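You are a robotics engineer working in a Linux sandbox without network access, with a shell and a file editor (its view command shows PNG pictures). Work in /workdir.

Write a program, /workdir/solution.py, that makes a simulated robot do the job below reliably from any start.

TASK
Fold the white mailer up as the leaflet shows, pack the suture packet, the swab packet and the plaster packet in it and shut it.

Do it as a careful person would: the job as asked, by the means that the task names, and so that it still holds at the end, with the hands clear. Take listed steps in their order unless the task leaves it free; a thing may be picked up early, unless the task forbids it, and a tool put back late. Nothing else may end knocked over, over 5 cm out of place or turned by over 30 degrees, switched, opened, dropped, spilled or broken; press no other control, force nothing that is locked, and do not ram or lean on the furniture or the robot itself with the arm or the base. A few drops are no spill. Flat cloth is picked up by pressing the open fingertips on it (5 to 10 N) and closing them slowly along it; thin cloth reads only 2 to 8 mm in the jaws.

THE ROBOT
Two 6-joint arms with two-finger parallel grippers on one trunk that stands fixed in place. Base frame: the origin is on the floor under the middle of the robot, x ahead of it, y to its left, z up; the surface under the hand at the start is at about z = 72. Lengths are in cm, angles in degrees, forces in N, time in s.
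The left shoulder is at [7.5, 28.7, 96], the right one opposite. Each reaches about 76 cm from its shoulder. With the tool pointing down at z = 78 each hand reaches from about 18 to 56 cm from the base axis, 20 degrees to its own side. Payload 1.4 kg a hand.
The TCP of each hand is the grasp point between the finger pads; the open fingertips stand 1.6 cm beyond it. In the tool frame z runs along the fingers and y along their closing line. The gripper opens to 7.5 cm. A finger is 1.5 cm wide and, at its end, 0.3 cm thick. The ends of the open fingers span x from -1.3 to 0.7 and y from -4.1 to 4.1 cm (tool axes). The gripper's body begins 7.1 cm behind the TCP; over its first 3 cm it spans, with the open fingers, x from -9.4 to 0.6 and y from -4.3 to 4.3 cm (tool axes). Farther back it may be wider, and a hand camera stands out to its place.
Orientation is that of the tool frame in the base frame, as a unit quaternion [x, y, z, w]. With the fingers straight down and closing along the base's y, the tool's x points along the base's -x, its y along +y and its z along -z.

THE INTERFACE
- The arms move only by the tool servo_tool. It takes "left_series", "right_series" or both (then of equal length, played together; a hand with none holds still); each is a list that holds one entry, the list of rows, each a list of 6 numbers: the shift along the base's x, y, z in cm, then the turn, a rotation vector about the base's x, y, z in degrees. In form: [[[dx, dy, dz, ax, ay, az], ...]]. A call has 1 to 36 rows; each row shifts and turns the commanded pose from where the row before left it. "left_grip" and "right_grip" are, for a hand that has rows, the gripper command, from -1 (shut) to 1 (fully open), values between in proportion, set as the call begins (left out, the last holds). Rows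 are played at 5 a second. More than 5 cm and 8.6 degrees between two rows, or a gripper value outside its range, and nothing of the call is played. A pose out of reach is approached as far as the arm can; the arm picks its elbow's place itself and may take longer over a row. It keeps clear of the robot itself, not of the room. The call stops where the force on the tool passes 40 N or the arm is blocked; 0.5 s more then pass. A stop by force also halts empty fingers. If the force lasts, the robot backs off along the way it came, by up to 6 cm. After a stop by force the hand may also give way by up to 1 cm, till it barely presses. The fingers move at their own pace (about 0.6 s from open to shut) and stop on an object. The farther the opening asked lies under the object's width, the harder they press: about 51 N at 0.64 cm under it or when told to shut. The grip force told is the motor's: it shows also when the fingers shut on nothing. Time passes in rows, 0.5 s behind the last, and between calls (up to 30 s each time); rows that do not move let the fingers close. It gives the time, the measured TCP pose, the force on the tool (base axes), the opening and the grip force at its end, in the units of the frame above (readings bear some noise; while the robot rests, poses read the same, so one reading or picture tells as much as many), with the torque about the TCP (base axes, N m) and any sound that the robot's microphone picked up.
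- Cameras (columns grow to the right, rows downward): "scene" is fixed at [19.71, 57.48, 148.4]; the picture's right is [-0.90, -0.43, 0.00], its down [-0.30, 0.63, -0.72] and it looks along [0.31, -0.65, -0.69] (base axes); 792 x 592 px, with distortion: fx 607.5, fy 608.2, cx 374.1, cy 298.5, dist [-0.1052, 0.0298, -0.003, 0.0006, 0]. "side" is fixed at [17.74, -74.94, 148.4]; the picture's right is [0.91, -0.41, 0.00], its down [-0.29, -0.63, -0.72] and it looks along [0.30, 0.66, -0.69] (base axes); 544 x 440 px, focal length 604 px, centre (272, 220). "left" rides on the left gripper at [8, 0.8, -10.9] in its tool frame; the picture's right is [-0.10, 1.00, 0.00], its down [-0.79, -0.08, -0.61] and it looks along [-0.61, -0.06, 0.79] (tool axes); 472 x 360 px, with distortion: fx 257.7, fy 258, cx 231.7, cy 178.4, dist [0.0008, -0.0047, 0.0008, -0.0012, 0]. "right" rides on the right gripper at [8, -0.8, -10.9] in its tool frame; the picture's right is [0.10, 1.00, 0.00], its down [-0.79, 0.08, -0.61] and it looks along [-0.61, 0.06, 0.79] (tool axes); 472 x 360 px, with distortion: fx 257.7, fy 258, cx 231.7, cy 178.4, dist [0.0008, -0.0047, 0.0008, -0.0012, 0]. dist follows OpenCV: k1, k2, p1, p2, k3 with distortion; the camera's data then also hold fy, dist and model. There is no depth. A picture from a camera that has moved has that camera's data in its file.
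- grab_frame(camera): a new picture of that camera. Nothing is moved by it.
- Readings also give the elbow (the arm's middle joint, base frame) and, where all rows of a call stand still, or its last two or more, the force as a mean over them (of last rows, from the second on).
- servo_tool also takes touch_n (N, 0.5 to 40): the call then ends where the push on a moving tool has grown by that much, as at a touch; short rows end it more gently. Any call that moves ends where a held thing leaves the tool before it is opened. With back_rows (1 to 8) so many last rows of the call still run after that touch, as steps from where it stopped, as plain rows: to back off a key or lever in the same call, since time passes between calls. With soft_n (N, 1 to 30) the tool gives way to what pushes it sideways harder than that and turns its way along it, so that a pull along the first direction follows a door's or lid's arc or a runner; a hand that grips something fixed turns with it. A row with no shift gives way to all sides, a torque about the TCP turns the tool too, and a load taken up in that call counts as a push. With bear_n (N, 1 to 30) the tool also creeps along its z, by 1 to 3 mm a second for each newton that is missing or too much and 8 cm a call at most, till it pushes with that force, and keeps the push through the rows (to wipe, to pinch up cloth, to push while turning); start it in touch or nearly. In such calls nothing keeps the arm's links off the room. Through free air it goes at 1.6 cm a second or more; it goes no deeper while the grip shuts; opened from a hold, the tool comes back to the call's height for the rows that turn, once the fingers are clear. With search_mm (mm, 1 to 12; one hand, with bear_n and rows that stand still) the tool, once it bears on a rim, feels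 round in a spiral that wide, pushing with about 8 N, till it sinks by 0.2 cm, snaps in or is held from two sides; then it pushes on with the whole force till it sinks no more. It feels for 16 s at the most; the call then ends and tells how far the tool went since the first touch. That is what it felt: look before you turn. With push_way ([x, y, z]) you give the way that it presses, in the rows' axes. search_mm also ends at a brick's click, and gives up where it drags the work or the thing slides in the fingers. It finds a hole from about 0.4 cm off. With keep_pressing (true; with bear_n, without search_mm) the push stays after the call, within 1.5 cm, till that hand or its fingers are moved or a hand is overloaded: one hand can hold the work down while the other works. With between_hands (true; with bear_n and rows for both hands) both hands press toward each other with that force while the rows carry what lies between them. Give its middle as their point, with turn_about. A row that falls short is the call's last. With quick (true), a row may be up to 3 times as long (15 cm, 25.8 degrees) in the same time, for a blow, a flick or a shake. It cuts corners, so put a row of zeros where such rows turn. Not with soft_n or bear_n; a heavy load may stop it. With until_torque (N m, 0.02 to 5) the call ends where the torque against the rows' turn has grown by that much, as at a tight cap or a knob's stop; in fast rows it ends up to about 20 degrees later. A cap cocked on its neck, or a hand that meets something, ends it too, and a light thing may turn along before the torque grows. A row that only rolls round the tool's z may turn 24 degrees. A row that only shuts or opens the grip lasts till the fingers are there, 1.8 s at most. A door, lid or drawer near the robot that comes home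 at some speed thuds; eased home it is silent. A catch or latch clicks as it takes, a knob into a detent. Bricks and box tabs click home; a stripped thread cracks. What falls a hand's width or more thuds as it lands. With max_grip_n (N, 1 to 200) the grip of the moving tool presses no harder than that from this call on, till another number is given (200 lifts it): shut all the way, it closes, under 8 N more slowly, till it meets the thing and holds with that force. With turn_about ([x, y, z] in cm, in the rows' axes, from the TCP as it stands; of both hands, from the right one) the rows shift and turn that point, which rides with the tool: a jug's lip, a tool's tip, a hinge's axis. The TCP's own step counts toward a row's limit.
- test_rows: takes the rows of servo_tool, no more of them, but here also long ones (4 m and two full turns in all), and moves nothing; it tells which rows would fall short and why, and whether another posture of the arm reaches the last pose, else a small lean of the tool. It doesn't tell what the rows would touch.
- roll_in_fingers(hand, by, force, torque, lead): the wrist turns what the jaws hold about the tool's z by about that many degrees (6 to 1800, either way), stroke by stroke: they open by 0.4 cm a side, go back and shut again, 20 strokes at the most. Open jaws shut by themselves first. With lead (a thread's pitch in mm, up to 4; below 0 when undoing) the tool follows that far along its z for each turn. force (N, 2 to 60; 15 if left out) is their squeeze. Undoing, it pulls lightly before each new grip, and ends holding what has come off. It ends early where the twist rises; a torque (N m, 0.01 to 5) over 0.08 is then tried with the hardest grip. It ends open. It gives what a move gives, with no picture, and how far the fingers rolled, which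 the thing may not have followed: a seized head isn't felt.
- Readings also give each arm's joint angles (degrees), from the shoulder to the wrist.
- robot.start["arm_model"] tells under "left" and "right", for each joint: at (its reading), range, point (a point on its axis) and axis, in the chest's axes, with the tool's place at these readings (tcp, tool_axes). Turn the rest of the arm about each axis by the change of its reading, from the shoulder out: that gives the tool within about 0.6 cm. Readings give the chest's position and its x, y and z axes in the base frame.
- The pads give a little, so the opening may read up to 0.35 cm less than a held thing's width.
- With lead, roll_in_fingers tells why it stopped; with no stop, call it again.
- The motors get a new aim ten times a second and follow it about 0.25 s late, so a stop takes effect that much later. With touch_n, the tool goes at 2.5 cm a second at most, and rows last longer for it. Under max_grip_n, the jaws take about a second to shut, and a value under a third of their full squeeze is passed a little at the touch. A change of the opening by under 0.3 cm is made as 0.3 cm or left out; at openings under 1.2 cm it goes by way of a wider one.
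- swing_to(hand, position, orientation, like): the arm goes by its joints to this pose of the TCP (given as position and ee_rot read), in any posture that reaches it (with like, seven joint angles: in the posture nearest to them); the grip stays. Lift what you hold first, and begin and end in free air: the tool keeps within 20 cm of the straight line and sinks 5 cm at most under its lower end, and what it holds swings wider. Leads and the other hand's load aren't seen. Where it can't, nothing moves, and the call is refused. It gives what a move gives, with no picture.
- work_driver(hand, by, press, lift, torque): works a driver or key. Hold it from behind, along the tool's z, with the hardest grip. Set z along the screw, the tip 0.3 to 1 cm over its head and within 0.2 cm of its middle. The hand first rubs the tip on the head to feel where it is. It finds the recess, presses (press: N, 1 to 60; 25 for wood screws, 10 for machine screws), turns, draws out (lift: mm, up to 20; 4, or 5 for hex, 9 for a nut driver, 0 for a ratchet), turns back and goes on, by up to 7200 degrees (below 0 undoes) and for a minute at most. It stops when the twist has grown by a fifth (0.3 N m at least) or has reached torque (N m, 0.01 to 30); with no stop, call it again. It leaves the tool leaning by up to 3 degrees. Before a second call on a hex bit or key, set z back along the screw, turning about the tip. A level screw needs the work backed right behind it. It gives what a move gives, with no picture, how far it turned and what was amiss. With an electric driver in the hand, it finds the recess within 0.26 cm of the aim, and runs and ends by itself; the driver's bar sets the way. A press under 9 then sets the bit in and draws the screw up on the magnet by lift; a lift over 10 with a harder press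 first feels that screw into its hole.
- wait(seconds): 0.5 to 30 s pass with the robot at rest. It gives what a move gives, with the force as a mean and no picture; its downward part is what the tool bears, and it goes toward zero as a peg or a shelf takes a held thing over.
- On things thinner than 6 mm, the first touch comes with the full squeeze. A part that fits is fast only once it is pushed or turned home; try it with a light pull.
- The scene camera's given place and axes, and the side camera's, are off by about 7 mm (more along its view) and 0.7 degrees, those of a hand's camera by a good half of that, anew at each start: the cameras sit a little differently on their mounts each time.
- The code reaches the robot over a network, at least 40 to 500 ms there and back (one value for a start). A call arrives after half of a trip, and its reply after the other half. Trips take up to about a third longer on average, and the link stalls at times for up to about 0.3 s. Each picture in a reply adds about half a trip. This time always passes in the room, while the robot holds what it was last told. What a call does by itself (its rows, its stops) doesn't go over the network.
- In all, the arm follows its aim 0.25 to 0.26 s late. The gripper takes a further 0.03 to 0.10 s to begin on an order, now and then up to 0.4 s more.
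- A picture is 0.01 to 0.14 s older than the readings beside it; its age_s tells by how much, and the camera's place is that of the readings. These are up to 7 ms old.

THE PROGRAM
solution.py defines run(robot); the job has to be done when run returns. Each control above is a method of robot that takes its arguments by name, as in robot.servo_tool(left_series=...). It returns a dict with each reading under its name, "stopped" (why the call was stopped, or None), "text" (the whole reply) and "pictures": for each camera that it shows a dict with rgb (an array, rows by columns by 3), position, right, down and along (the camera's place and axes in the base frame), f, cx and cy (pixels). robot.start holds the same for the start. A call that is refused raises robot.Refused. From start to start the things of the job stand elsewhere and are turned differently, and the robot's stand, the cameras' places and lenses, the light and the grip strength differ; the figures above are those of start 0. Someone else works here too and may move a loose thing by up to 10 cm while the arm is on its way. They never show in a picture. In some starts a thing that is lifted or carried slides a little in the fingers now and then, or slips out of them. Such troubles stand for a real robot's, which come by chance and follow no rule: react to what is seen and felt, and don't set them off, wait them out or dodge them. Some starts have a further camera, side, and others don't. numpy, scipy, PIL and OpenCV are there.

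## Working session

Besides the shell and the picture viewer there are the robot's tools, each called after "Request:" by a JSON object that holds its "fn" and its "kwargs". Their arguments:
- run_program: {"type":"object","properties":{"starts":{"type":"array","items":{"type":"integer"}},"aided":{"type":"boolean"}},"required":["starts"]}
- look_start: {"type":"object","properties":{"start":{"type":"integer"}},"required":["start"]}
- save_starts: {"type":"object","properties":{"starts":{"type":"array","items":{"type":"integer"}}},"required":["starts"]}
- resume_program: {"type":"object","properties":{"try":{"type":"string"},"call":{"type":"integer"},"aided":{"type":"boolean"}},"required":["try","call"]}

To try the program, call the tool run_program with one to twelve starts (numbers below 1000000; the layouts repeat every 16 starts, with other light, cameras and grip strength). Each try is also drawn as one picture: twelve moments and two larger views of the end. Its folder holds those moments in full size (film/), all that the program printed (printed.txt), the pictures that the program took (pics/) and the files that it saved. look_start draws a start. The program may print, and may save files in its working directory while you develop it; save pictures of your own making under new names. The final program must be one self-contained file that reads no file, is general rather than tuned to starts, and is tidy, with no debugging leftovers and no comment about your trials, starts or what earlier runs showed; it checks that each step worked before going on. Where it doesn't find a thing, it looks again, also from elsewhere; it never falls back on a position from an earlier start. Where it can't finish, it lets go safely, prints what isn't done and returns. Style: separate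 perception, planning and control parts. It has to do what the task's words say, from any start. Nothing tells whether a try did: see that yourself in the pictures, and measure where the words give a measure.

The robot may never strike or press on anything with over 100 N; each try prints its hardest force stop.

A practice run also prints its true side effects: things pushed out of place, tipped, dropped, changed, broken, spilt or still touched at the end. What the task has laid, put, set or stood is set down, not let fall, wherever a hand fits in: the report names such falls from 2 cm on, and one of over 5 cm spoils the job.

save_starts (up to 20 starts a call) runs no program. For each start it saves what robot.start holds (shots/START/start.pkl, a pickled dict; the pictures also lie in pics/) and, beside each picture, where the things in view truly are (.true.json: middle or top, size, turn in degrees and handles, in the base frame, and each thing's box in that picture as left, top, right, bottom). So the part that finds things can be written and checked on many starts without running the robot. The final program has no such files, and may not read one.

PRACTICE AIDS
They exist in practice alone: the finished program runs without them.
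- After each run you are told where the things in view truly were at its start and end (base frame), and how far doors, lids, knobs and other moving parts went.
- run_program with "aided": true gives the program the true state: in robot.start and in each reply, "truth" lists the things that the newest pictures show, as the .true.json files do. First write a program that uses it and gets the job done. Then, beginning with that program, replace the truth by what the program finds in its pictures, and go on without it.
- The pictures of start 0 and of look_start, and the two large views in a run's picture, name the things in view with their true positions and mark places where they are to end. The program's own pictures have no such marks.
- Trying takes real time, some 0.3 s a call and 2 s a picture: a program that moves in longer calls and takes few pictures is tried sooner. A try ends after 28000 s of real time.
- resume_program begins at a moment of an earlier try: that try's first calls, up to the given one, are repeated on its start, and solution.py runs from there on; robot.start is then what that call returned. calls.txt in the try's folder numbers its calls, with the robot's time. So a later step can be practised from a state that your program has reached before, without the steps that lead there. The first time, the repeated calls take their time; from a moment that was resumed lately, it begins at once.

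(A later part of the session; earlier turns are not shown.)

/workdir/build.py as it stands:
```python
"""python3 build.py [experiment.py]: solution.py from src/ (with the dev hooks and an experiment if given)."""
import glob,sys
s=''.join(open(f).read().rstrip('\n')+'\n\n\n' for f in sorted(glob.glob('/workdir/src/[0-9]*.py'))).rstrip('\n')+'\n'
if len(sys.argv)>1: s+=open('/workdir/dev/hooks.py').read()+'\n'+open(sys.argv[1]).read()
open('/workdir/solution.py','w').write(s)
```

```bash
cd /workdir && ls && wc -l src/* dev/* && cat build.py
```

```text
build.py
dev
pics
runs
shots
solution.py
src
start0
tmp
tools_mosaic.py
     65 src/00_head.py
     85 src/10_model.py
    109 src/20_arm.py
    216 src/30_see.py
     77 src/40_plan.py
    164 src/50_ctl.py
    176 src/60_job.py
      0 dev/__pycache__
     21 dev/cal_extract.py
     47 dev/cal_fit.py
     39 dev/dry.py
     33 dev/e1.py
     42 dev/flatfit.py
     29 dev/gen_cal.py
     15 dev/gen_guard.py
    130 dev/geo.py
     36 dev/hooks.py
     68 dev/kin.py
      4 dev/lg.sh
    117 dev/lib.py
      9 dev/load.py
     12 dev/mos.py
     10 dev/peek.py
      7 dev/rect.py
      1 dev/resume.txt
     13 dev/rows.py
    144 dev/sim.py
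     46 dev/tape.py
   1715 totalwc: dev/__pycache__: Is a directory
```

```bash
cd /workdir && cat src/00_head.py src/10_model.py src/20_arm.py src/40_plan.py
```

```text
"""Folds the white mailer up, packs the three packets in it and shuts it.

Lengths are in cm, angles in degrees, forces in N. The mailer's own frame has its origin on the
table under the middle of its floor, u toward the lid, v to the left of that and z up.
"""
import re
from dataclasses import dataclass, field, replace

import cv2
import numpy as np
from scipy.ndimage import map_coordinates
from scipy.spatial.transform import Rotation

TABLE_Z = 72.0
LEFT, RIGHT = 1, -1
SIDE_NAME = {LEFT: "left", RIGHT: "right"}


class Trouble(Exception):
    """A step did not go as planned."""


# ======================================================================================
# Geometry
# ======================================================================================

def unit(vector):
    vector = np.asarray(vector, float)
    return vector / np.linalg.norm(vector, axis=-1, keepdims=True)


def cross_matrix(a):
    return np.array([[0, -a[2], a[1]], [a[2], 0, -a[0]], [-a[1], a[0], 0]])


def rotation(rotvec):
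    """Matrix of a rotation vector in degrees."""
    return cv2.Rodrigues(np.radians(np.asarray(rotvec, float)))[0]


def rotvec_of(matrix):
    return np.degrees(Rotation.from_matrix(matrix).as_rotvec())


def about_z(angle):
    return rotation([0, 0, angle])


def cosd(angle):
    return np.cos(np.radians(angle))


def sind(angle):
    return np.sin(np.radians(angle))


def wrapped(angle, period=360):
    return (angle + period / 2) % period - period / 2


def steps(first, last, most):
    """Evenly spaced values from first to last, no more than `most` apart."""
    return np.linspace(first, last, int(np.ceil(abs(last - first) / most)) + 1)


# ======================================================================================
# The mailer: panels joined by creases
# ======================================================================================

CARD = 0.3
HALF_DEPTH, HALF_WIDTH, HEIGHT = 5.4, 9.32, 6.32
LID_DEPTH = 10.48


@dataclass
class Panel:
    parent: str
    crease: tuple       # a point (u, v) of the crease that joins it to its parent, on the flat blank
    axis: tuple         # direction (u, v) about which it folds up
    outline: list       # convex outline on the flat blank


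def rectangle(u0, u1, v0, v1):
    return [(u0, v0), (u1, v0), (u1, v1), (u0, v1)]


def part(side, name):
    return f"{SIDE_NAME[side]} {name}"


def make_panels():
    tuck = [(22.2, 7.9), (25.9, 7.85), (26.9, 7.55), (27.6, 6.85), (27.9, 5.85)]
    ear = [(5.85, 9.0), (5.85, 13.7), (6.2, 14.1), (9.95, 14.1), (11.35, 11.7), (11.4, 9.0)]
    wing = [(11.9, 8.25), (12.6, 10.3), (14.2, 12.3), (16.4, 13.75), (19.6, 13.75), (21.45, 8.25)]
    panels = {
        "floor": Panel("", (0, 0), (0, 0), rectangle(-5.4, 5.4, -9.32, 9.32)),
        "front wall": Panel("floor", (-5.4, 0), (0, 1), rectangle(-11.7, -5.4, -9.1, 9.1)),
        "back wall": Panel("floor", (5.4, 0), (0, -1), rectangle(5.4, 11.72, -9.1, 9.1)),
        "lid": Panel("back wall", (11.72, 0), (0, -1), rectangle(11.72, 22.2, -8.35, 8.35)),
        "tuck flap": Panel("lid", (22.2, 0), (0, -1), [(u, -v) for u, v in tuck] + tuck[::-1]),
    }
    for side in (LEFT, RIGHT):
        for name, parent, crease, outline in (
                ("front ear", "front wall", 9.0, [(-u, v) for u, v in ear]),
                ("back ear", "back wall", 9.0, ear),
                ("outer wall", "floor", 9.32, rectangle(-5.52, 5.52, 9.32, 15.64)),
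                ("wall top", part(side, "outer wall"), 15.64, rectangle(-5.15, 5.15, 15.64, 16.3)),
                ("inner wall", part(side, "wall top"), 16.3,
                 [(-5.15, 16.3), (5.15, 16.3), (4.85, 22.5), (-4.85, 22.5)]),
                ("lid wing", "lid", 8.25, wing)):
            panels[part(side, name)] = Panel(parent, (0, side * crease), (side, 0),
                                             [(u, side * v) for u, v in outline])
    for panel in panels.values():
        outline = np.array(panel.outline, float)
        turns_left = cv2.contourArea(np.float32(outline), oriented=True) > 0
        panel.outline = outline if turns_left else outline[::-1]
    return panels


PANELS = make_panels()
CREASES = [name for name in PANELS if name != "floor"]


@dataclass
class Mailer:
    """Where the mailer lies and how far each crease is folded."""
    x: float
    y: float
    yaw: float
    folds: dict = field(default_factory=lambda: dict.fromkeys(CREASES, 0.0))

    @property
    def origin(self):
        return np.array([self.x, self.y, TABLE_Z])

    def with_folds(self, folds):
        return replace(self, folds={**self.folds, **folds})

    def panel_frames(self):
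        """For each panel, the turn and shift that take it from the flat blank to where it is."""
        frames = {"floor": (about_z(self.yaw), self.origin)}
        for name in CREASES:
            panel = PANELS[name]
            turn = rotation(np.array([*panel.axis, 0]) * self.folds[name])
            pivot = np.array([*panel.crease, CARD / 2])
            parent_turn, parent_shift = frames[panel.parent]
            frames[name] = parent_turn @ turn, parent_turn @ (pivot - turn @ pivot) + parent_shift
        return frames


# ======================================================================================
# The arms: kinematics, and how the true pose differs from the one that is read
# ======================================================================================

JOINTS = [0, 1, 3, 4, 5, 6]                                     # of the seven that are listed
STIFFNESS = np.array([75, 80, 72, 13, 11, 9.0])                 # N m per rad
FRICTION_LAG = np.array([0.35, 1.16, 0.85, 0.77, 0.68, 0.7])    # reading behind the command
BACKLASH = np.array([0.17, 0.08, 0.03, 0.04, 0.11, 0.09])       # link behind the reading
SAG = np.array([0, 0.02, 0, 0.3, 1.3, 0.4])                     # reading off the command, deg per N m
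FLEX = np.array([0, 0.04, -0.03, 0.5, 1.15, 0])                 # link off the reading, deg per N m
# Spread of what calibration finds: joint zeros, camera mount (shift, turn), arm foot (shift, turn).
CALIBRATION_SPREAD = np.repeat([0.8, 2.5, 0.3, 0.35, 1.0, 0.8], 3)


class Arm:
    def __init__(self, start, side):
        model = start["arm_model"][SIDE_NAME[side]]
        chest, axes = np.array(start["chest position"]), np.array(start["chest axes"])
        self.home = np.array(model["at"])[JOINTS]
        self.limits = np.array(model["range"])[JOINTS].T
        self.points = np.array(model["point"])[JOINTS] @ axes + chest
        self.axes = unit(np.array(model["axis"])[JOINTS] @ axes)
        self.tcp = np.array(model["tcp"]) @ axes + chest
        self.tool = Rotation.from_matrix((np.array(model["tool_axes"]) @ axes).T).as_matrix()
        self.errors = np.zeros(len(CALIBRATION_SPREAD))

    def chain(self, q):
        """TCP, tool axes, and a point and the direction of each joint's axis."""
        turn, shift, points, axes = np.eye(3), np.zeros(3), [], []
        for point, axis, angle in zip(self.points, self.axes, q - self.home):
            points.append(turn @ point + shift)
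            axes.append(turn @ axis)
            turn = turn @ rotation(axis * angle)
            shift = points[-1] - turn @ point
        return turn @ self.tcp + shift, turn @ self.tool, np.array(points), np.array(axes)

    def pose(self, q):
        return self.chain(q)[:2]

    def solve(self, position, turn, q):
        """Joint angles near q for a pose of the TCP; None if it is out of reach."""
        for _ in range(40):
            tcp, tool, points, axes = self.chain(q)
            error = np.r_[position - tcp, 15 * np.radians(rotvec_of(turn @ tool.T))]
            if np.linalg.norm(error) < 0.01:
                return q
            jacobian = np.vstack([np.cross(axes, tcp - points).T, 15 * axes.T])
            step = np.degrees(jacobian.T @ np.linalg.solve(jacobian @ jacobian.T + 0.3 * np.eye(6), error))
            q = np.clip(q + step * min(1, 25 / np.abs(step).max()), *self.limits)
        return None

    def torques(self, q, point, force):
        """What each joint bears when a force acts on the hand at a point."""
        _, _, points, axes = self.chain(q)
        return np.cross(axes, point - points) @ force / 100

    def weight_torques(self, q):
        tcp, tool, points, axes = self.chain(q)
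        masses = ((1, 1.0, (points[1] + points[2]) / 2), (2, 1.1, (points[2] + points[3]) / 2),
                  (3, 0.5, 0.8 * points[3] + 0.2 * tcp), (5, 0.8, tcp + tool @ [-3, 0, -12]))
        return sum(np.cross(axes, middle - points)[:, 2] * (np.arange(6) <= link) * -0.0981 * mass
                   for link, mass, middle in masses)

    def joint_errors(self, q, moving):
        return self.errors[:6] + FLEX * self.weight_torques(q) - BACKLASH * moving

    def true_pose(self, q, moving):
        """Where the TCP truly is at these readings; `moving` tells each joint's last direction."""
        tcp, tool = self.pose(q + self.joint_errors(q, moving))
        foot, tilt = self.points[0], rotation(self.errors[15:])
        return foot + self.errors[12:15] + tilt @ (tcp - foot), tilt @ tool

    def readings_for(self, position, turn, q):
        """Readings near q at which the TCP truly has this pose, backlash aside."""
        foot, tilt = self.points[0], rotation(self.errors[15:])
        errors = self.joint_errors(q, 0)
        found = self.solve(foot + tilt.T @ (position - foot - self.errors[12:15]), tilt.T @ turn, q + errors)
        return None if found is None else found - errors

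    def true_camera(self, view):
        """Place and axes (rows) of the hand's camera when it took this view."""
        tcp, tool = view.read_pose
        true_tcp, true_tool = self.true_pose(view.joints, view.moving)
        offset = tool.T @ (view.read_position - tcp) + self.errors[6:9]
        return true_tcp + true_tool @ offset, view.read_axes @ tool @ (true_tool @ rotation(self.errors[9:12])).T

    def calibrate(self, sightings):
        """Fits the arm's errors to (view, found camera place, found axes, covariance) of several views."""
        for _ in range(4):
            normal, right = np.diag(CALIBRATION_SPREAD ** -2), -self.errors / CALIBRATION_SPREAD ** 2
            misfits = []
            for view, position, axes, covariance in sightings:
                expected, expected_axes = self.true_camera(view)
                misfit = np.r_[position - expected, rotvec_of(axes.T @ expected_axes)]
                _, tool, points, joint_axes = self.chain(view.joints)
                by_joints = np.vstack([np.radians(np.cross(joint_axes, expected - points).T), joint_axes.T])
                by_foot = np.eye(6)
                by_foot[:3, 3:] = -np.radians(cross_matrix(expected - points[0]))
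                jacobian = np.hstack([by_joints, np.kron(np.eye(2), tool), by_foot])
                weight = np.linalg.inv(covariance + 0.1 ** 2 * by_joints @ by_joints.T + 0.03 ** 2 * np.eye(6))
                misfits.append(np.sqrt(misfit @ weight @ misfit / 6))
                if self.errors.any():
                    weight = weight / (1 + (misfits[-1] / 3) ** 2)
                normal += jacobian.T @ weight @ jacobian
                right += jacobian.T @ weight @ misfit
            self.errors = self.errors + np.linalg.solve(normal, right)
        return np.array(misfits)


# ======================================================================================
# Planning: waypoints in the mailer's frame
# ======================================================================================

OPEN = 7.5
TIP = np.array([-0.3, 0, 1.6])      # the end of the shut fingers in the tool frame
SLOW, STEADY, FAST = 0.4, 1.0, 3.0  # cm a row


@dataclass
class Waypoint:
    side: int
    point: np.ndarray
    turn: np.ndarray
    push: np.ndarray    # the force that the hand is to exert there
    at: np.ndarray      # the point of the hand that is meant, in the tool frame
    pace: float


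def raised(goal, height):
    return replace(goal, point=goal.point + [0, 0, height])


def posture(camera, pitch=0.0, roll=0.0):
    """Tool axes of a hand that points down, with its camera toward the azimuth `camera`.

    It leans toward its camera by `pitch`, and toward the azimuth camera + 90 by `roll`.
    """
    return about_z(camera) @ rotation([-roll, 0, 0]) @ rotation([0, pitch, 0]) @ np.diag([1.0, -1, -1])


def lowest(turn):
    """The point of the shut fingers' end that meets a level surface first."""
    return TIP + [np.clip(-3 * turn[2, 0], -0.5, 0.5), 0, 0]


def fingertip(turn, which, opening):
    """The same for one open finger's pad: +1 is the one toward which a positive roll leans."""
    return lowest(turn) + [0, -which * opening / 2, 0]


class Place:
    """Makes waypoints for one hand in the mailer's frame, mirrored so that v runs to the hand's side."""

    def __init__(self, mailer, side):
        self.mailer, self.side, self.origin = mailer, side, mailer.origin
        self.mirror = np.diag([1.0, side, 1.0])
        self.axes = about_z(mailer.yaw) @ self.mirror

    def __call__(self, point, turn, pace=STEADY, push=(0, 0, 0), at=TIP):
        return Waypoint(self.side, self.origin + self.axes @ point, self.axes @ turn @ self.mirror,
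                        self.axes @ push, self.mirror @ at, pace)

    def local(self, point):
        return self.axes.T @ (point - self.origin)

    def behind(self, name, spot, gap, folds):
        """The point `gap` off a panel's outer face, at a spot of the flat blank, if it were folded so."""
        turn, shift = self.mailer.with_folds(folds).panel_frames()[name]
        return self.local(turn @ self.mirror @ [*spot, -gap] + shift)

    def sweep(self, name, keys, pace=STEADY):
        """Waypoints behind a panel as it folds, through keys (fold, u, v, gap, posture)."""
        way = []
        for (*first, first_turn), (*last, last_turn) in zip(keys, keys[1:]):
            for share in steps(0, 1, 8 / max(abs(last[0] - first[0]), 8))[bool(way):]:
                fold, u, v, gap = first + share * (np.array(last) - first)
                turn = rotation(share * rotvec_of(last_turn @ first_turn.T)) @ first_turn
                point = self.behind(name, (u, v), gap, {name: fold})
                way.append(self(np.maximum(point, [-np.inf, -np.inf, 1.2]), turn, pace))
        return way


def parked(side):
    return Place(Mailer(0, 0, 0), side)((30, 33, 24), posture(170), FAST)
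```

```bash
cd /workdir && cat src/50_ctl.py src/60_job.py
```

```text
# ======================================================================================
# Control
# ======================================================================================

class Hand:
    """Turns waypoints into poses to command, feeding friction, sag and the wanted push forward."""

    def __init__(self, start, side):
        self.side, self.name = side, SIDE_NAME[side]
        self.arm = Arm(start, side)
        self.read(start)
        self.forget_plan()

    def read(self, reply):
        self.joints = np.array(reply[f"{self.name}_joint angles"])[JOINTS]
        self.read_pose = (np.array(reply[f"{self.name}_position"]),
                          Rotation.from_quat(reply[f"{self.name}_ee_rot"]).as_matrix())
        self.opening = reply[f"{self.name}_opening"]
        self.squeeze = reply[f"{self.name}_grasp_force"]
        self.force = np.array(reply[f"{self.name}_wrist_force"])

    def forget_plan(self):
        """Starts afresh from the readings."""
        self.planned, self.moving, self.push, self.load = self.joints, np.zeros(6), np.zeros(3), np.zeros(6)
        self.command = self.read_pose

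    def pose(self):
        return self.arm.true_pose(self.joints - FLEX * self.load, self.moving)

    def point(self, at=TIP):
        tcp, turn = self.pose()
        return tcp + turn @ at

    def command_for(self, q, at=TIP, push=np.zeros(3)):
        self.moving = np.clip(self.moving + 4 * (q - self.planned) / FRICTION_LAG, -1, 1)
        self.planned, self.push = q, push
        tcp, tool = self.arm.pose(q)
        self.load = self.arm.torques(q, tcp + tool @ at, push)
        aim = (q + (FRICTION_LAG + BACKLASH) * self.moving - SAG * self.arm.weight_torques(q)
               + (np.degrees(1 / STIFFNESS) + FLEX) * self.load)
        return self.arm.pose(np.clip(aim, self.arm.limits[0] + 0.5, self.arm.limits[1] - 0.5))

    def joints_for(self, point, turn, at):
        q = self.arm.readings_for(point - turn @ at, turn, self.planned)
        if q is None:
            self.forget_plan()
            raise Trouble(f"the {self.name} hand can't reach {np.round(point)}")
        return q

    def commands_through(self, waypoints):
        commands = []
        for goal in waypoints:
            tcp, turn = self.arm.true_pose(self.planned, 0)
            point, push = tcp + turn @ goal.at, self.push
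            twist = rotvec_of(goal.turn @ turn.T)
            count = int(max(np.linalg.norm(goal.point - point) / goal.pace,
                            np.linalg.norm(twist) / min(7.5, 4 * goal.pace),
                            np.linalg.norm(goal.push - push) / 6)) + 1
            for share in np.arange(1, count + 1) / count:
                q = self.joints_for(point + share * (goal.point - point), rotation(twist * share) @ turn, goal.at)
                commands.append(self.command_for(q, goal.at, push + share * (goal.push - push)))
        return commands

    def commands_by_joints(self, goal):
        """The way to a waypoint along a straight line in the joints' angles."""
        first, last = self.planned, self.joints_for(goal.point, goal.turn, goal.at)
        count = int((np.abs(last - first) / [4, 4, 5, 6, 6, 8]).max()) + 1
        return [self.command_for(first + share * (last - first)) for share in np.arange(1, count + 1) / count]

    def step_to(self, command):
        step = np.r_[command[0] - self.command[0], rotvec_of(command[1] @ self.command[1].T)]
        self.command = command
        return step

    def trim(self, gain=0.6):
        """In free air: makes up for the distance between the planned pose and the one read."""
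        wanted, wanted_turn = self.arm.pose(self.planned + BACKLASH * self.moving)
        position, turn = self.arm.pose(self.joints)
        self.command = (self.command[0] + gain * (position - wanted),
                        rotation(gain * rotvec_of(turn @ wanted_turn.T)) @ self.command[1])


class Crew:
    """The two hands and the cameras."""

    def __init__(self, robot):
        self.robot = robot
        self.hands = {side: Hand(robot.start, side) for side in (LEFT, RIGHT)}
        self.sounds = []

    def take(self, reply):
        """Notes a reply. Tells the row in which a call ended because something slipped from the fingers."""
        for hand in self.hands.values():
            hand.read(reply)
        self.sounds += [value for key, value in reply.items() if "sound" in key and value]
        stopped = reply["stopped"] or ""
        slipped = re.search(r"row (\d+).*left the tool", stopped)
        if not slipped and (stopped or any("out of reach" in key for key in reply)):
            for hand in self.hands.values():
                hand.forget_plan()
            raise Trouble(stopped or "a hand fell short of its pose")
        return int(slipped[1]) if slipped else None

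    def play(self, commands, openings=None, rest=1, **options):
        """Plays commands ({side: poses}) together, with the grippers set to `openings` ({side: cm})."""
        openings = openings or {}
        hands = [self.hands[side] for side in {*commands, *openings}]
        own = [commands.get(hand.side) or [hand.command] for hand in hands]
        queue = [[poses[min(index, len(poses) - 1)] for poses in own] for index in range(max(map(len, own)) + rest)]
        for side, opening in openings.items():
            options[f"{SIDE_NAME[side]}_grip"] = float(np.clip(2 * opening / OPEN - 1, -1, 1))
        while queue:
            rows, taken = [], []
            while queue and len(rows) < 30:
                step = np.array([hand.step_to(pose) for hand, pose in zip(hands, queue[0])])
                parts = int((np.linalg.norm(step.reshape(-1, 2, 3), axis=2) / [4.9, 8.5]).max()) + 1
                rows += [step / parts] * parts
                taken += [None] * (parts - 1) + [queue.pop(0)]
            series = {f"{hand.name}_series": [np.array(rows)[:, index].tolist()] for index, hand in enumerate(hands)}
            slipped_in = self.take(self.robot.servo_tool(**series, **options))
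            if slipped_in:
                queue[:0] = filter(None, taken[slipped_in - 1:])
                for hand in hands:
                    hand.command = hand.read_pose

    def follow(self, *waypoints, openings=None, **options):
        """Leads each hand through its own waypoints, both at once."""
        sides = {goal.side for goal in waypoints}
        self.play({side: self.hands[side].commands_through([goal for goal in waypoints if goal.side == side])
                   for side in sides}, openings, **options)

    def approach(self, *waypoints, **options):
        """Follows waypoints through free air and trims what is left over at the last."""
        self.follow(*waypoints, **options)
        for side in {goal.side for goal in waypoints}:
            self.hands[side].trim()

    def swing(self, *waypoints, openings=None):
        """Takes each hand through its waypoints by the joints, in free air."""
        commands = {}
        for goal in waypoints:
            commands.setdefault(goal.side, []).extend(self.hands[goal.side].commands_by_joints(goal))
        self.play(commands, openings, rest=2)
        for side in commands:
            self.hands[side].trim(0.4)

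    def grip(self, side, opening, force=200, rest=4):
        self.play({}, {side: opening}, rest=rest, max_grip_n=force)
        return self.hands[side].opening

    def wait(self, seconds):
        self.take(self.robot.wait(seconds=seconds))

    def look(self, camera):
        """A view from a fixed camera (by name) or from a hand's (by side)."""
        name = SIDE_NAME.get(camera, camera)
        view = View(self.robot.grab_frame(camera=name)["pictures"][name])
        if camera in self.hands:
            hand = self.hands[camera]
            view.read_pose, view.joints, view.moving = hand.read_pose, hand.joints, hand.moving
            view.position, view.axes = hand.arm.true_camera(view)
        return view


# ======================================================================================
# The job
# ======================================================================================

DOWN = np.array([0, 0, -1.0])


class Job:
    def __init__(self, robot):
        self.crew = Crew(robot)
        self.mailer, self.pins = None, {}

    def place(self, side):
        return Place(self.mailer, side)

    def pinch_fold(self, side, crease, camera, way, length, now, tilt=48, pitch=(0, 0), most_inset=2.0, hold=30, bite=19):
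        """Straddles a flap, one finger on the card inside its crease and one behind its edge, and rolls it up."""
        crew, at, hand = self.crew, self.place(side), self.crew.hands[side]
        inward = way * about_z(camera)[:, 1]
        inset = np.clip(OPEN - 0.45 - length * cosd(now) - CARD * sind(now), 0, most_inset)
        root, flat = np.array([*crease, CARD]) + inset * inward, now < 5

        def pressing(share, opening, force=24, pace=STEADY, dip=0):
            turn = posture(camera, np.interp(share, (0, 1), pitch), way * (share * tilt - dip))
            return at(root, turn, pace, force * DOWN, fingertip(turn, way, opening))

        first = pressing(0, OPEN, 0, SLOW, dip=4 if flat else -1)
        crew.swing(raised(first, 8), openings={side: OPEN})
        crew.approach(raised(first, 1.5))
        crew.follow(first, replace(first, push=24 * DOWN))
        root[:2] = at.local(hand.point(first.at))[:2]
        crew.follow(pressing(0, OPEN - 0.6, pace=0.1, dip=4 if flat else -1), openings={side: 0}, max_grip_n=bite if flat else 9, rest=3)
        if now < 20:
            crew.follow(pressing(0.5, hand.opening - 0.3), pressing(1, hand.opening - 0.8, 16))
        else:
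            for share in (0.17, 0.33, 0.5, 0.67, 0.83, 1, 1, 1, 1, 1):
                narrower = max(hand.opening - 0.9, 0)
                crew.follow(pressing(share, max(hand.opening - 0.5, 0), 24 - 8 * share), openings={side: narrower}, max_grip_n=12)
        held = hand.squeeze > 3
        if held and hand.opening < 3:
            crew.wait(hold)
        for share, force in ((0.9, 5), (0.7, 2), (0.4, 0)):
            wider = min(hand.opening + 2, OPEN)
            crew.follow(pressing(share, wider, force, 2), openings={side: wider}, max_grip_n=200)
            root += 0.3 * inward
        crew.follow(raised(pressing(0.2, OPEN, 0), 1.5), raised(pressing(0.1, OPEN, 0, 2), 9), openings={side: OPEN})
        return held

    def pin(self, side, spot, turn, opening=OPEN, force=22):
        """Holds the card down with both fingertips."""
        crew, at = self.crew, self.place(side)
        corner, point = lowest(turn), np.array([*spot, CARD])
        crew.swing(at(point + [0, 2, 12], turn, at=corner), openings={side: opening})
        crew.approach(at(point + [0, 0, 1.5], turn, at=corner))
        crew.follow(at(point, turn, SLOW, at=corner), at(point, turn, push=force * DOWN, at=corner))
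        self.pins[side] = point, turn, corner, force

    def unpin(self, side):
        point, turn, corner, _ = self.pins.pop(side)
        at = self.place(side)
        point = at.local(self.crew.hands[side].point(corner))
        self.crew.follow(at(point, turn, at=corner), at(point + [0, 0, 2], turn, SLOW, at=corner),
                         at(point + [0, 3, 12], turn, FAST, at=corner))

    def drag(self, side, goal):
        """Slides the mailer to a goal (x, y, yaw) with the hand that pins it."""
        point, turn, corner, force = self.pins[side]
        start = np.array([self.mailer.x, self.mailer.y, self.mailer.yaw])
        way, poses = [], start + np.outer(steps(0, 1, 0.1), goal - start)
        for before, after in zip(poses, poses[1:]):
            first, at = (Place(Mailer(*pose), side) for pose in (before, after))
            step = point - at.local(first(point, turn).point)
            way.append(at(point, turn, 0.8, 8 * DOWN + 3 * step / (np.linalg.norm(step) + 0.05), corner))
        self.crew.follow(*way, at(point, turn, push=3 * DOWN, at=corner))
        self.mailer = replace(self.mailer, x=goal[0], y=goal[1], yaw=goal[2])

    def calibrate(self, side):
        crew, views = self.crew, []
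        at = Place(Mailer(np.clip(self.mailer.x, 37, 44), np.clip(self.mailer.y, -9, 9), 0), side)
        for point, turn in (((0, 14, 10), posture(180, 10)), ((0, 12, 10), posture(180, 10, 35)),
                            ((-6, 8, 10), posture(90, 25, -30)), ((-4, 8, 10), posture(150, 25, -25)),
                            ((10, 13, 11), posture(180, 10, -50)), ((6, 10, 10), posture(90, 30, 35)),
                            ((0, 16, 10), posture(90, 35))):
            crew.swing(at(point, turn), openings={side: OPEN})
            views.append(crew.look(side))
        crew.swing(parked(side))
        return calibrate_arm(crew.hands[side].arm, views, self.mailer)

    def back_wall(self, side):
        crew, at, name = self.crew, self.place(side), "back wall"
        now, low, upright = self.mailer.folds[name], posture(180, 25, -50), posture(150, 0, -35)
        crew.swing(at((18, 17, 14), low), openings={side: 0})
        crew.follow(*at.sweep(name, [(now, 23.3, 15, 2.5, low), (now, 23.3, 6.3, 2.5, low),
                                     (now + 10, 23.3, 6.3, 1.2, low), (90, 23.3, 6.3, 0.6, posture(180, 10, -45)),
                                     (130, 22.3, 6.3, 0.3, upright), (156, 21.5, 6.3, 0.2, upright)]))
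        crew.wait(30)
        crew.follow(*at.sweep(name, [(156, 21.5, 6.3, 0.2, upright), (130, 22.3, 6.3, 0.3, upright),
                                     (80, 23.3, 6.3, 1, posture(180, 10, -45)),
                                     (80, 23.3, 17, 1, posture(180, 10, -45))], 2))

    def front_wall(self, side, v=-3):
        crew, at, name = self.crew, self.place(side), "front wall"
        now, low, high = self.mailer.folds[name], posture(90, 25, 30), posture(90, 25, 5)
        crew.swing(at((-12, 12, 12), high), openings={side: 0})
        crew.follow(at((-13.3, v, 7), high, FAST),
                    *at.sweep(name, [(now, -12.3, v, 1.6, low), (now, -10.7, v, 1.2, low), (now + 25, -10.5, v, 0.7, low),
                                     (100, -10.3, v, 0.3, low), (156, -10.3, v, 0.2, high)]))
        crew.wait(10)
        crew.follow(*at.sweep(name, [(156, -10.3, v, 0.2, high), (110, -10.3, v, 0.5, low), (75, -10.3, v, 1, low),
                                     (75, -15, v, 1, high)], 2))

    def front_ear(self, side):
        crew, at, name = self.crew, self.place(side), part(side, "front ear")
        now, first, last = self.mailer.folds[name], posture(90, 40, 20), posture(90, 35, -5)
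        crew.follow(at((-9, 14, 11), first, FAST), openings={side: 0})
        crew.follow(*at.sweep(name, [(now, -7.4, 13.2, 2, first), (now + 10, -7.4, 13.2, 0.4, first),
                                     (90, -7.4, 13.2, 0.5, posture(90, 45, 5)), (156, -7.4, 13.2, 0.2, last)], 0.8))
        crew.wait(10)
        crew.follow(*at.sweep(name, [(156, -7.4, 13.2, 0.2, last), (110, -7.4, 13.2, 0.5, posture(90, 40, 10)),
                                     (75, -7.4, 13.2, 1, posture(90, 40, 10))], 1.5), at((-2, 19, 10), posture(90, 40, 10)))

    def back_ear(self, side):
        crew, at, name = self.crew, self.place(side), part(side, "back ear")
        now = self.mailer.folds[name]
        first, middle, last = posture(180, 10, -55), posture(180, 28, -50), posture(180, 44, -25)
        crew.swing(at((2, 21, 10), first), openings={side: 0})
        crew.follow(at((8, 18, 5), first, FAST),
                    *at.sweep(name, [(now, 7.6, 13, 2, first), (now + 10, 7.6, 13, 0.6, first), (90, 7.6, 13, 0.5, middle),
                                     (125, 7.6, 13, 0.6, posture(180, 42, -40)), (154, 7.6, 13, 0.6, last)], 0.8))
        crew.wait(10)
        crew.follow(*at.sweep(name, [(154, 7.6, 13, 0.6, last), (125, 7.6, 13, 0.6, posture(180, 42, -40)), (75, 7.6, 13, 1, middle)], 1.5), at((0, 19, 10), middle))

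    def side_wall(self, side, pitch=25, u=-1):
        crew, at, hand = self.crew, self.place(side), self.crew.hands[side]
        outer, top, inner = (part(side, name) for name in ("outer wall", "wall top", "inner wall"))
        now, bent = self.mailer.folds[outer], self.mailer.folds[top] + self.mailer.folds[inner]

        def pushing(rise, bend, lever, gap, lean, opening=0):
            turn = posture(180, pitch, -lean)
            point = at.behind(inner, (u, 16.3 + lever), gap, {outer: rise, top: bend / 3, inner: 2 * bend / 3})
            return at(np.maximum(point, [-np.inf, -np.inf, 0.9]), turn, at=fingertip(turn, 1, opening))

        def astride(v, z, force=0):
            return at((u, v, z), posture(180, pitch), 0.7, force * DOWN)

        first = pushing(now, bent, 8.5, 2.2, 55)
        crew.swing(raised(first, 6), openings={side: 0})
        crew.approach(raised(first, 1.5))
        crew.follow(first, pushing(now, bent, 5, 1.5, 55), *(pushing(rise, bent + 10, 4.5, 0.4, 55 - rise / 5)
                                                            for rise in steps(now + 5, 70, 10)))
        crew.follow(pushing(70, bent + 15, 4.5, 0.4, 40, 3.5), openings={side: 3.5})
        crew.follow(pushing(75, bent + 20, 4.5, 0.4, 35, 7), openings={side: 7})
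        crew.follow(pushing(90, 50, 4.5, 0.2, 25, 7), pushing(92, 70, 4.5, 0.1, 18, 7), pushing(90, 95, 4.5, 0, 12, 7))
        crew.follow(pushing(88, 118, 4.5, 0, 6, 5.8), openings={side: 5.8})
        crew.follow(astride(7.5, 3.2), openings={side: 5}, max_grip_n=12)
        crew.follow(astride(8.1, 2.6), openings={side: 3.5})
        crew.follow(astride(8.6, 2.4), openings={side: 2.2})
        crew.follow(astride(9, 2.4), openings={side: 0}, max_grip_n=20, rest=3)
        crew.follow(astride(9, 2.0, 10), rest=3)
        crew.follow(astride(9, 2.4))
        crew.grip(side, 3.5)
        crew.follow(astride(9, 10))

    def slide(self, side, goal):
        """Takes the standing front wall between the fingers and slides the mailer to a goal (x, y, yaw)."""
        crew, at = self.crew, self.place(side)
        point = at.behind("front wall", (-9.6, 3), -CARD / 2, {})
        turn = posture(90, 15, 90 - self.mailer.folds["front wall"])
        crew.swing(at(point + [0, 3, 9], turn), openings={side: 5})
        crew.approach(at(point + [0, 0, 4], turn, 2), at(point, turn))
        crew.grip(side, 0, 25)
        start = np.array([self.mailer.x, self.mailer.y, self.mailer.yaw])
        crew.follow(*(Place(Mailer(*start + share * (goal - start)), side)(point, turn) for share in steps(0, 1, 0.2)))
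        self.mailer = replace(self.mailer, x=goal[0], y=goal[1], yaw=goal[2])
        crew.grip(side, 5, rest=2)
        crew.follow(self.place(side)(point + [0, 0, 4], turn), self.place(side)(point + [0, 3, 9], turn, FAST))
```

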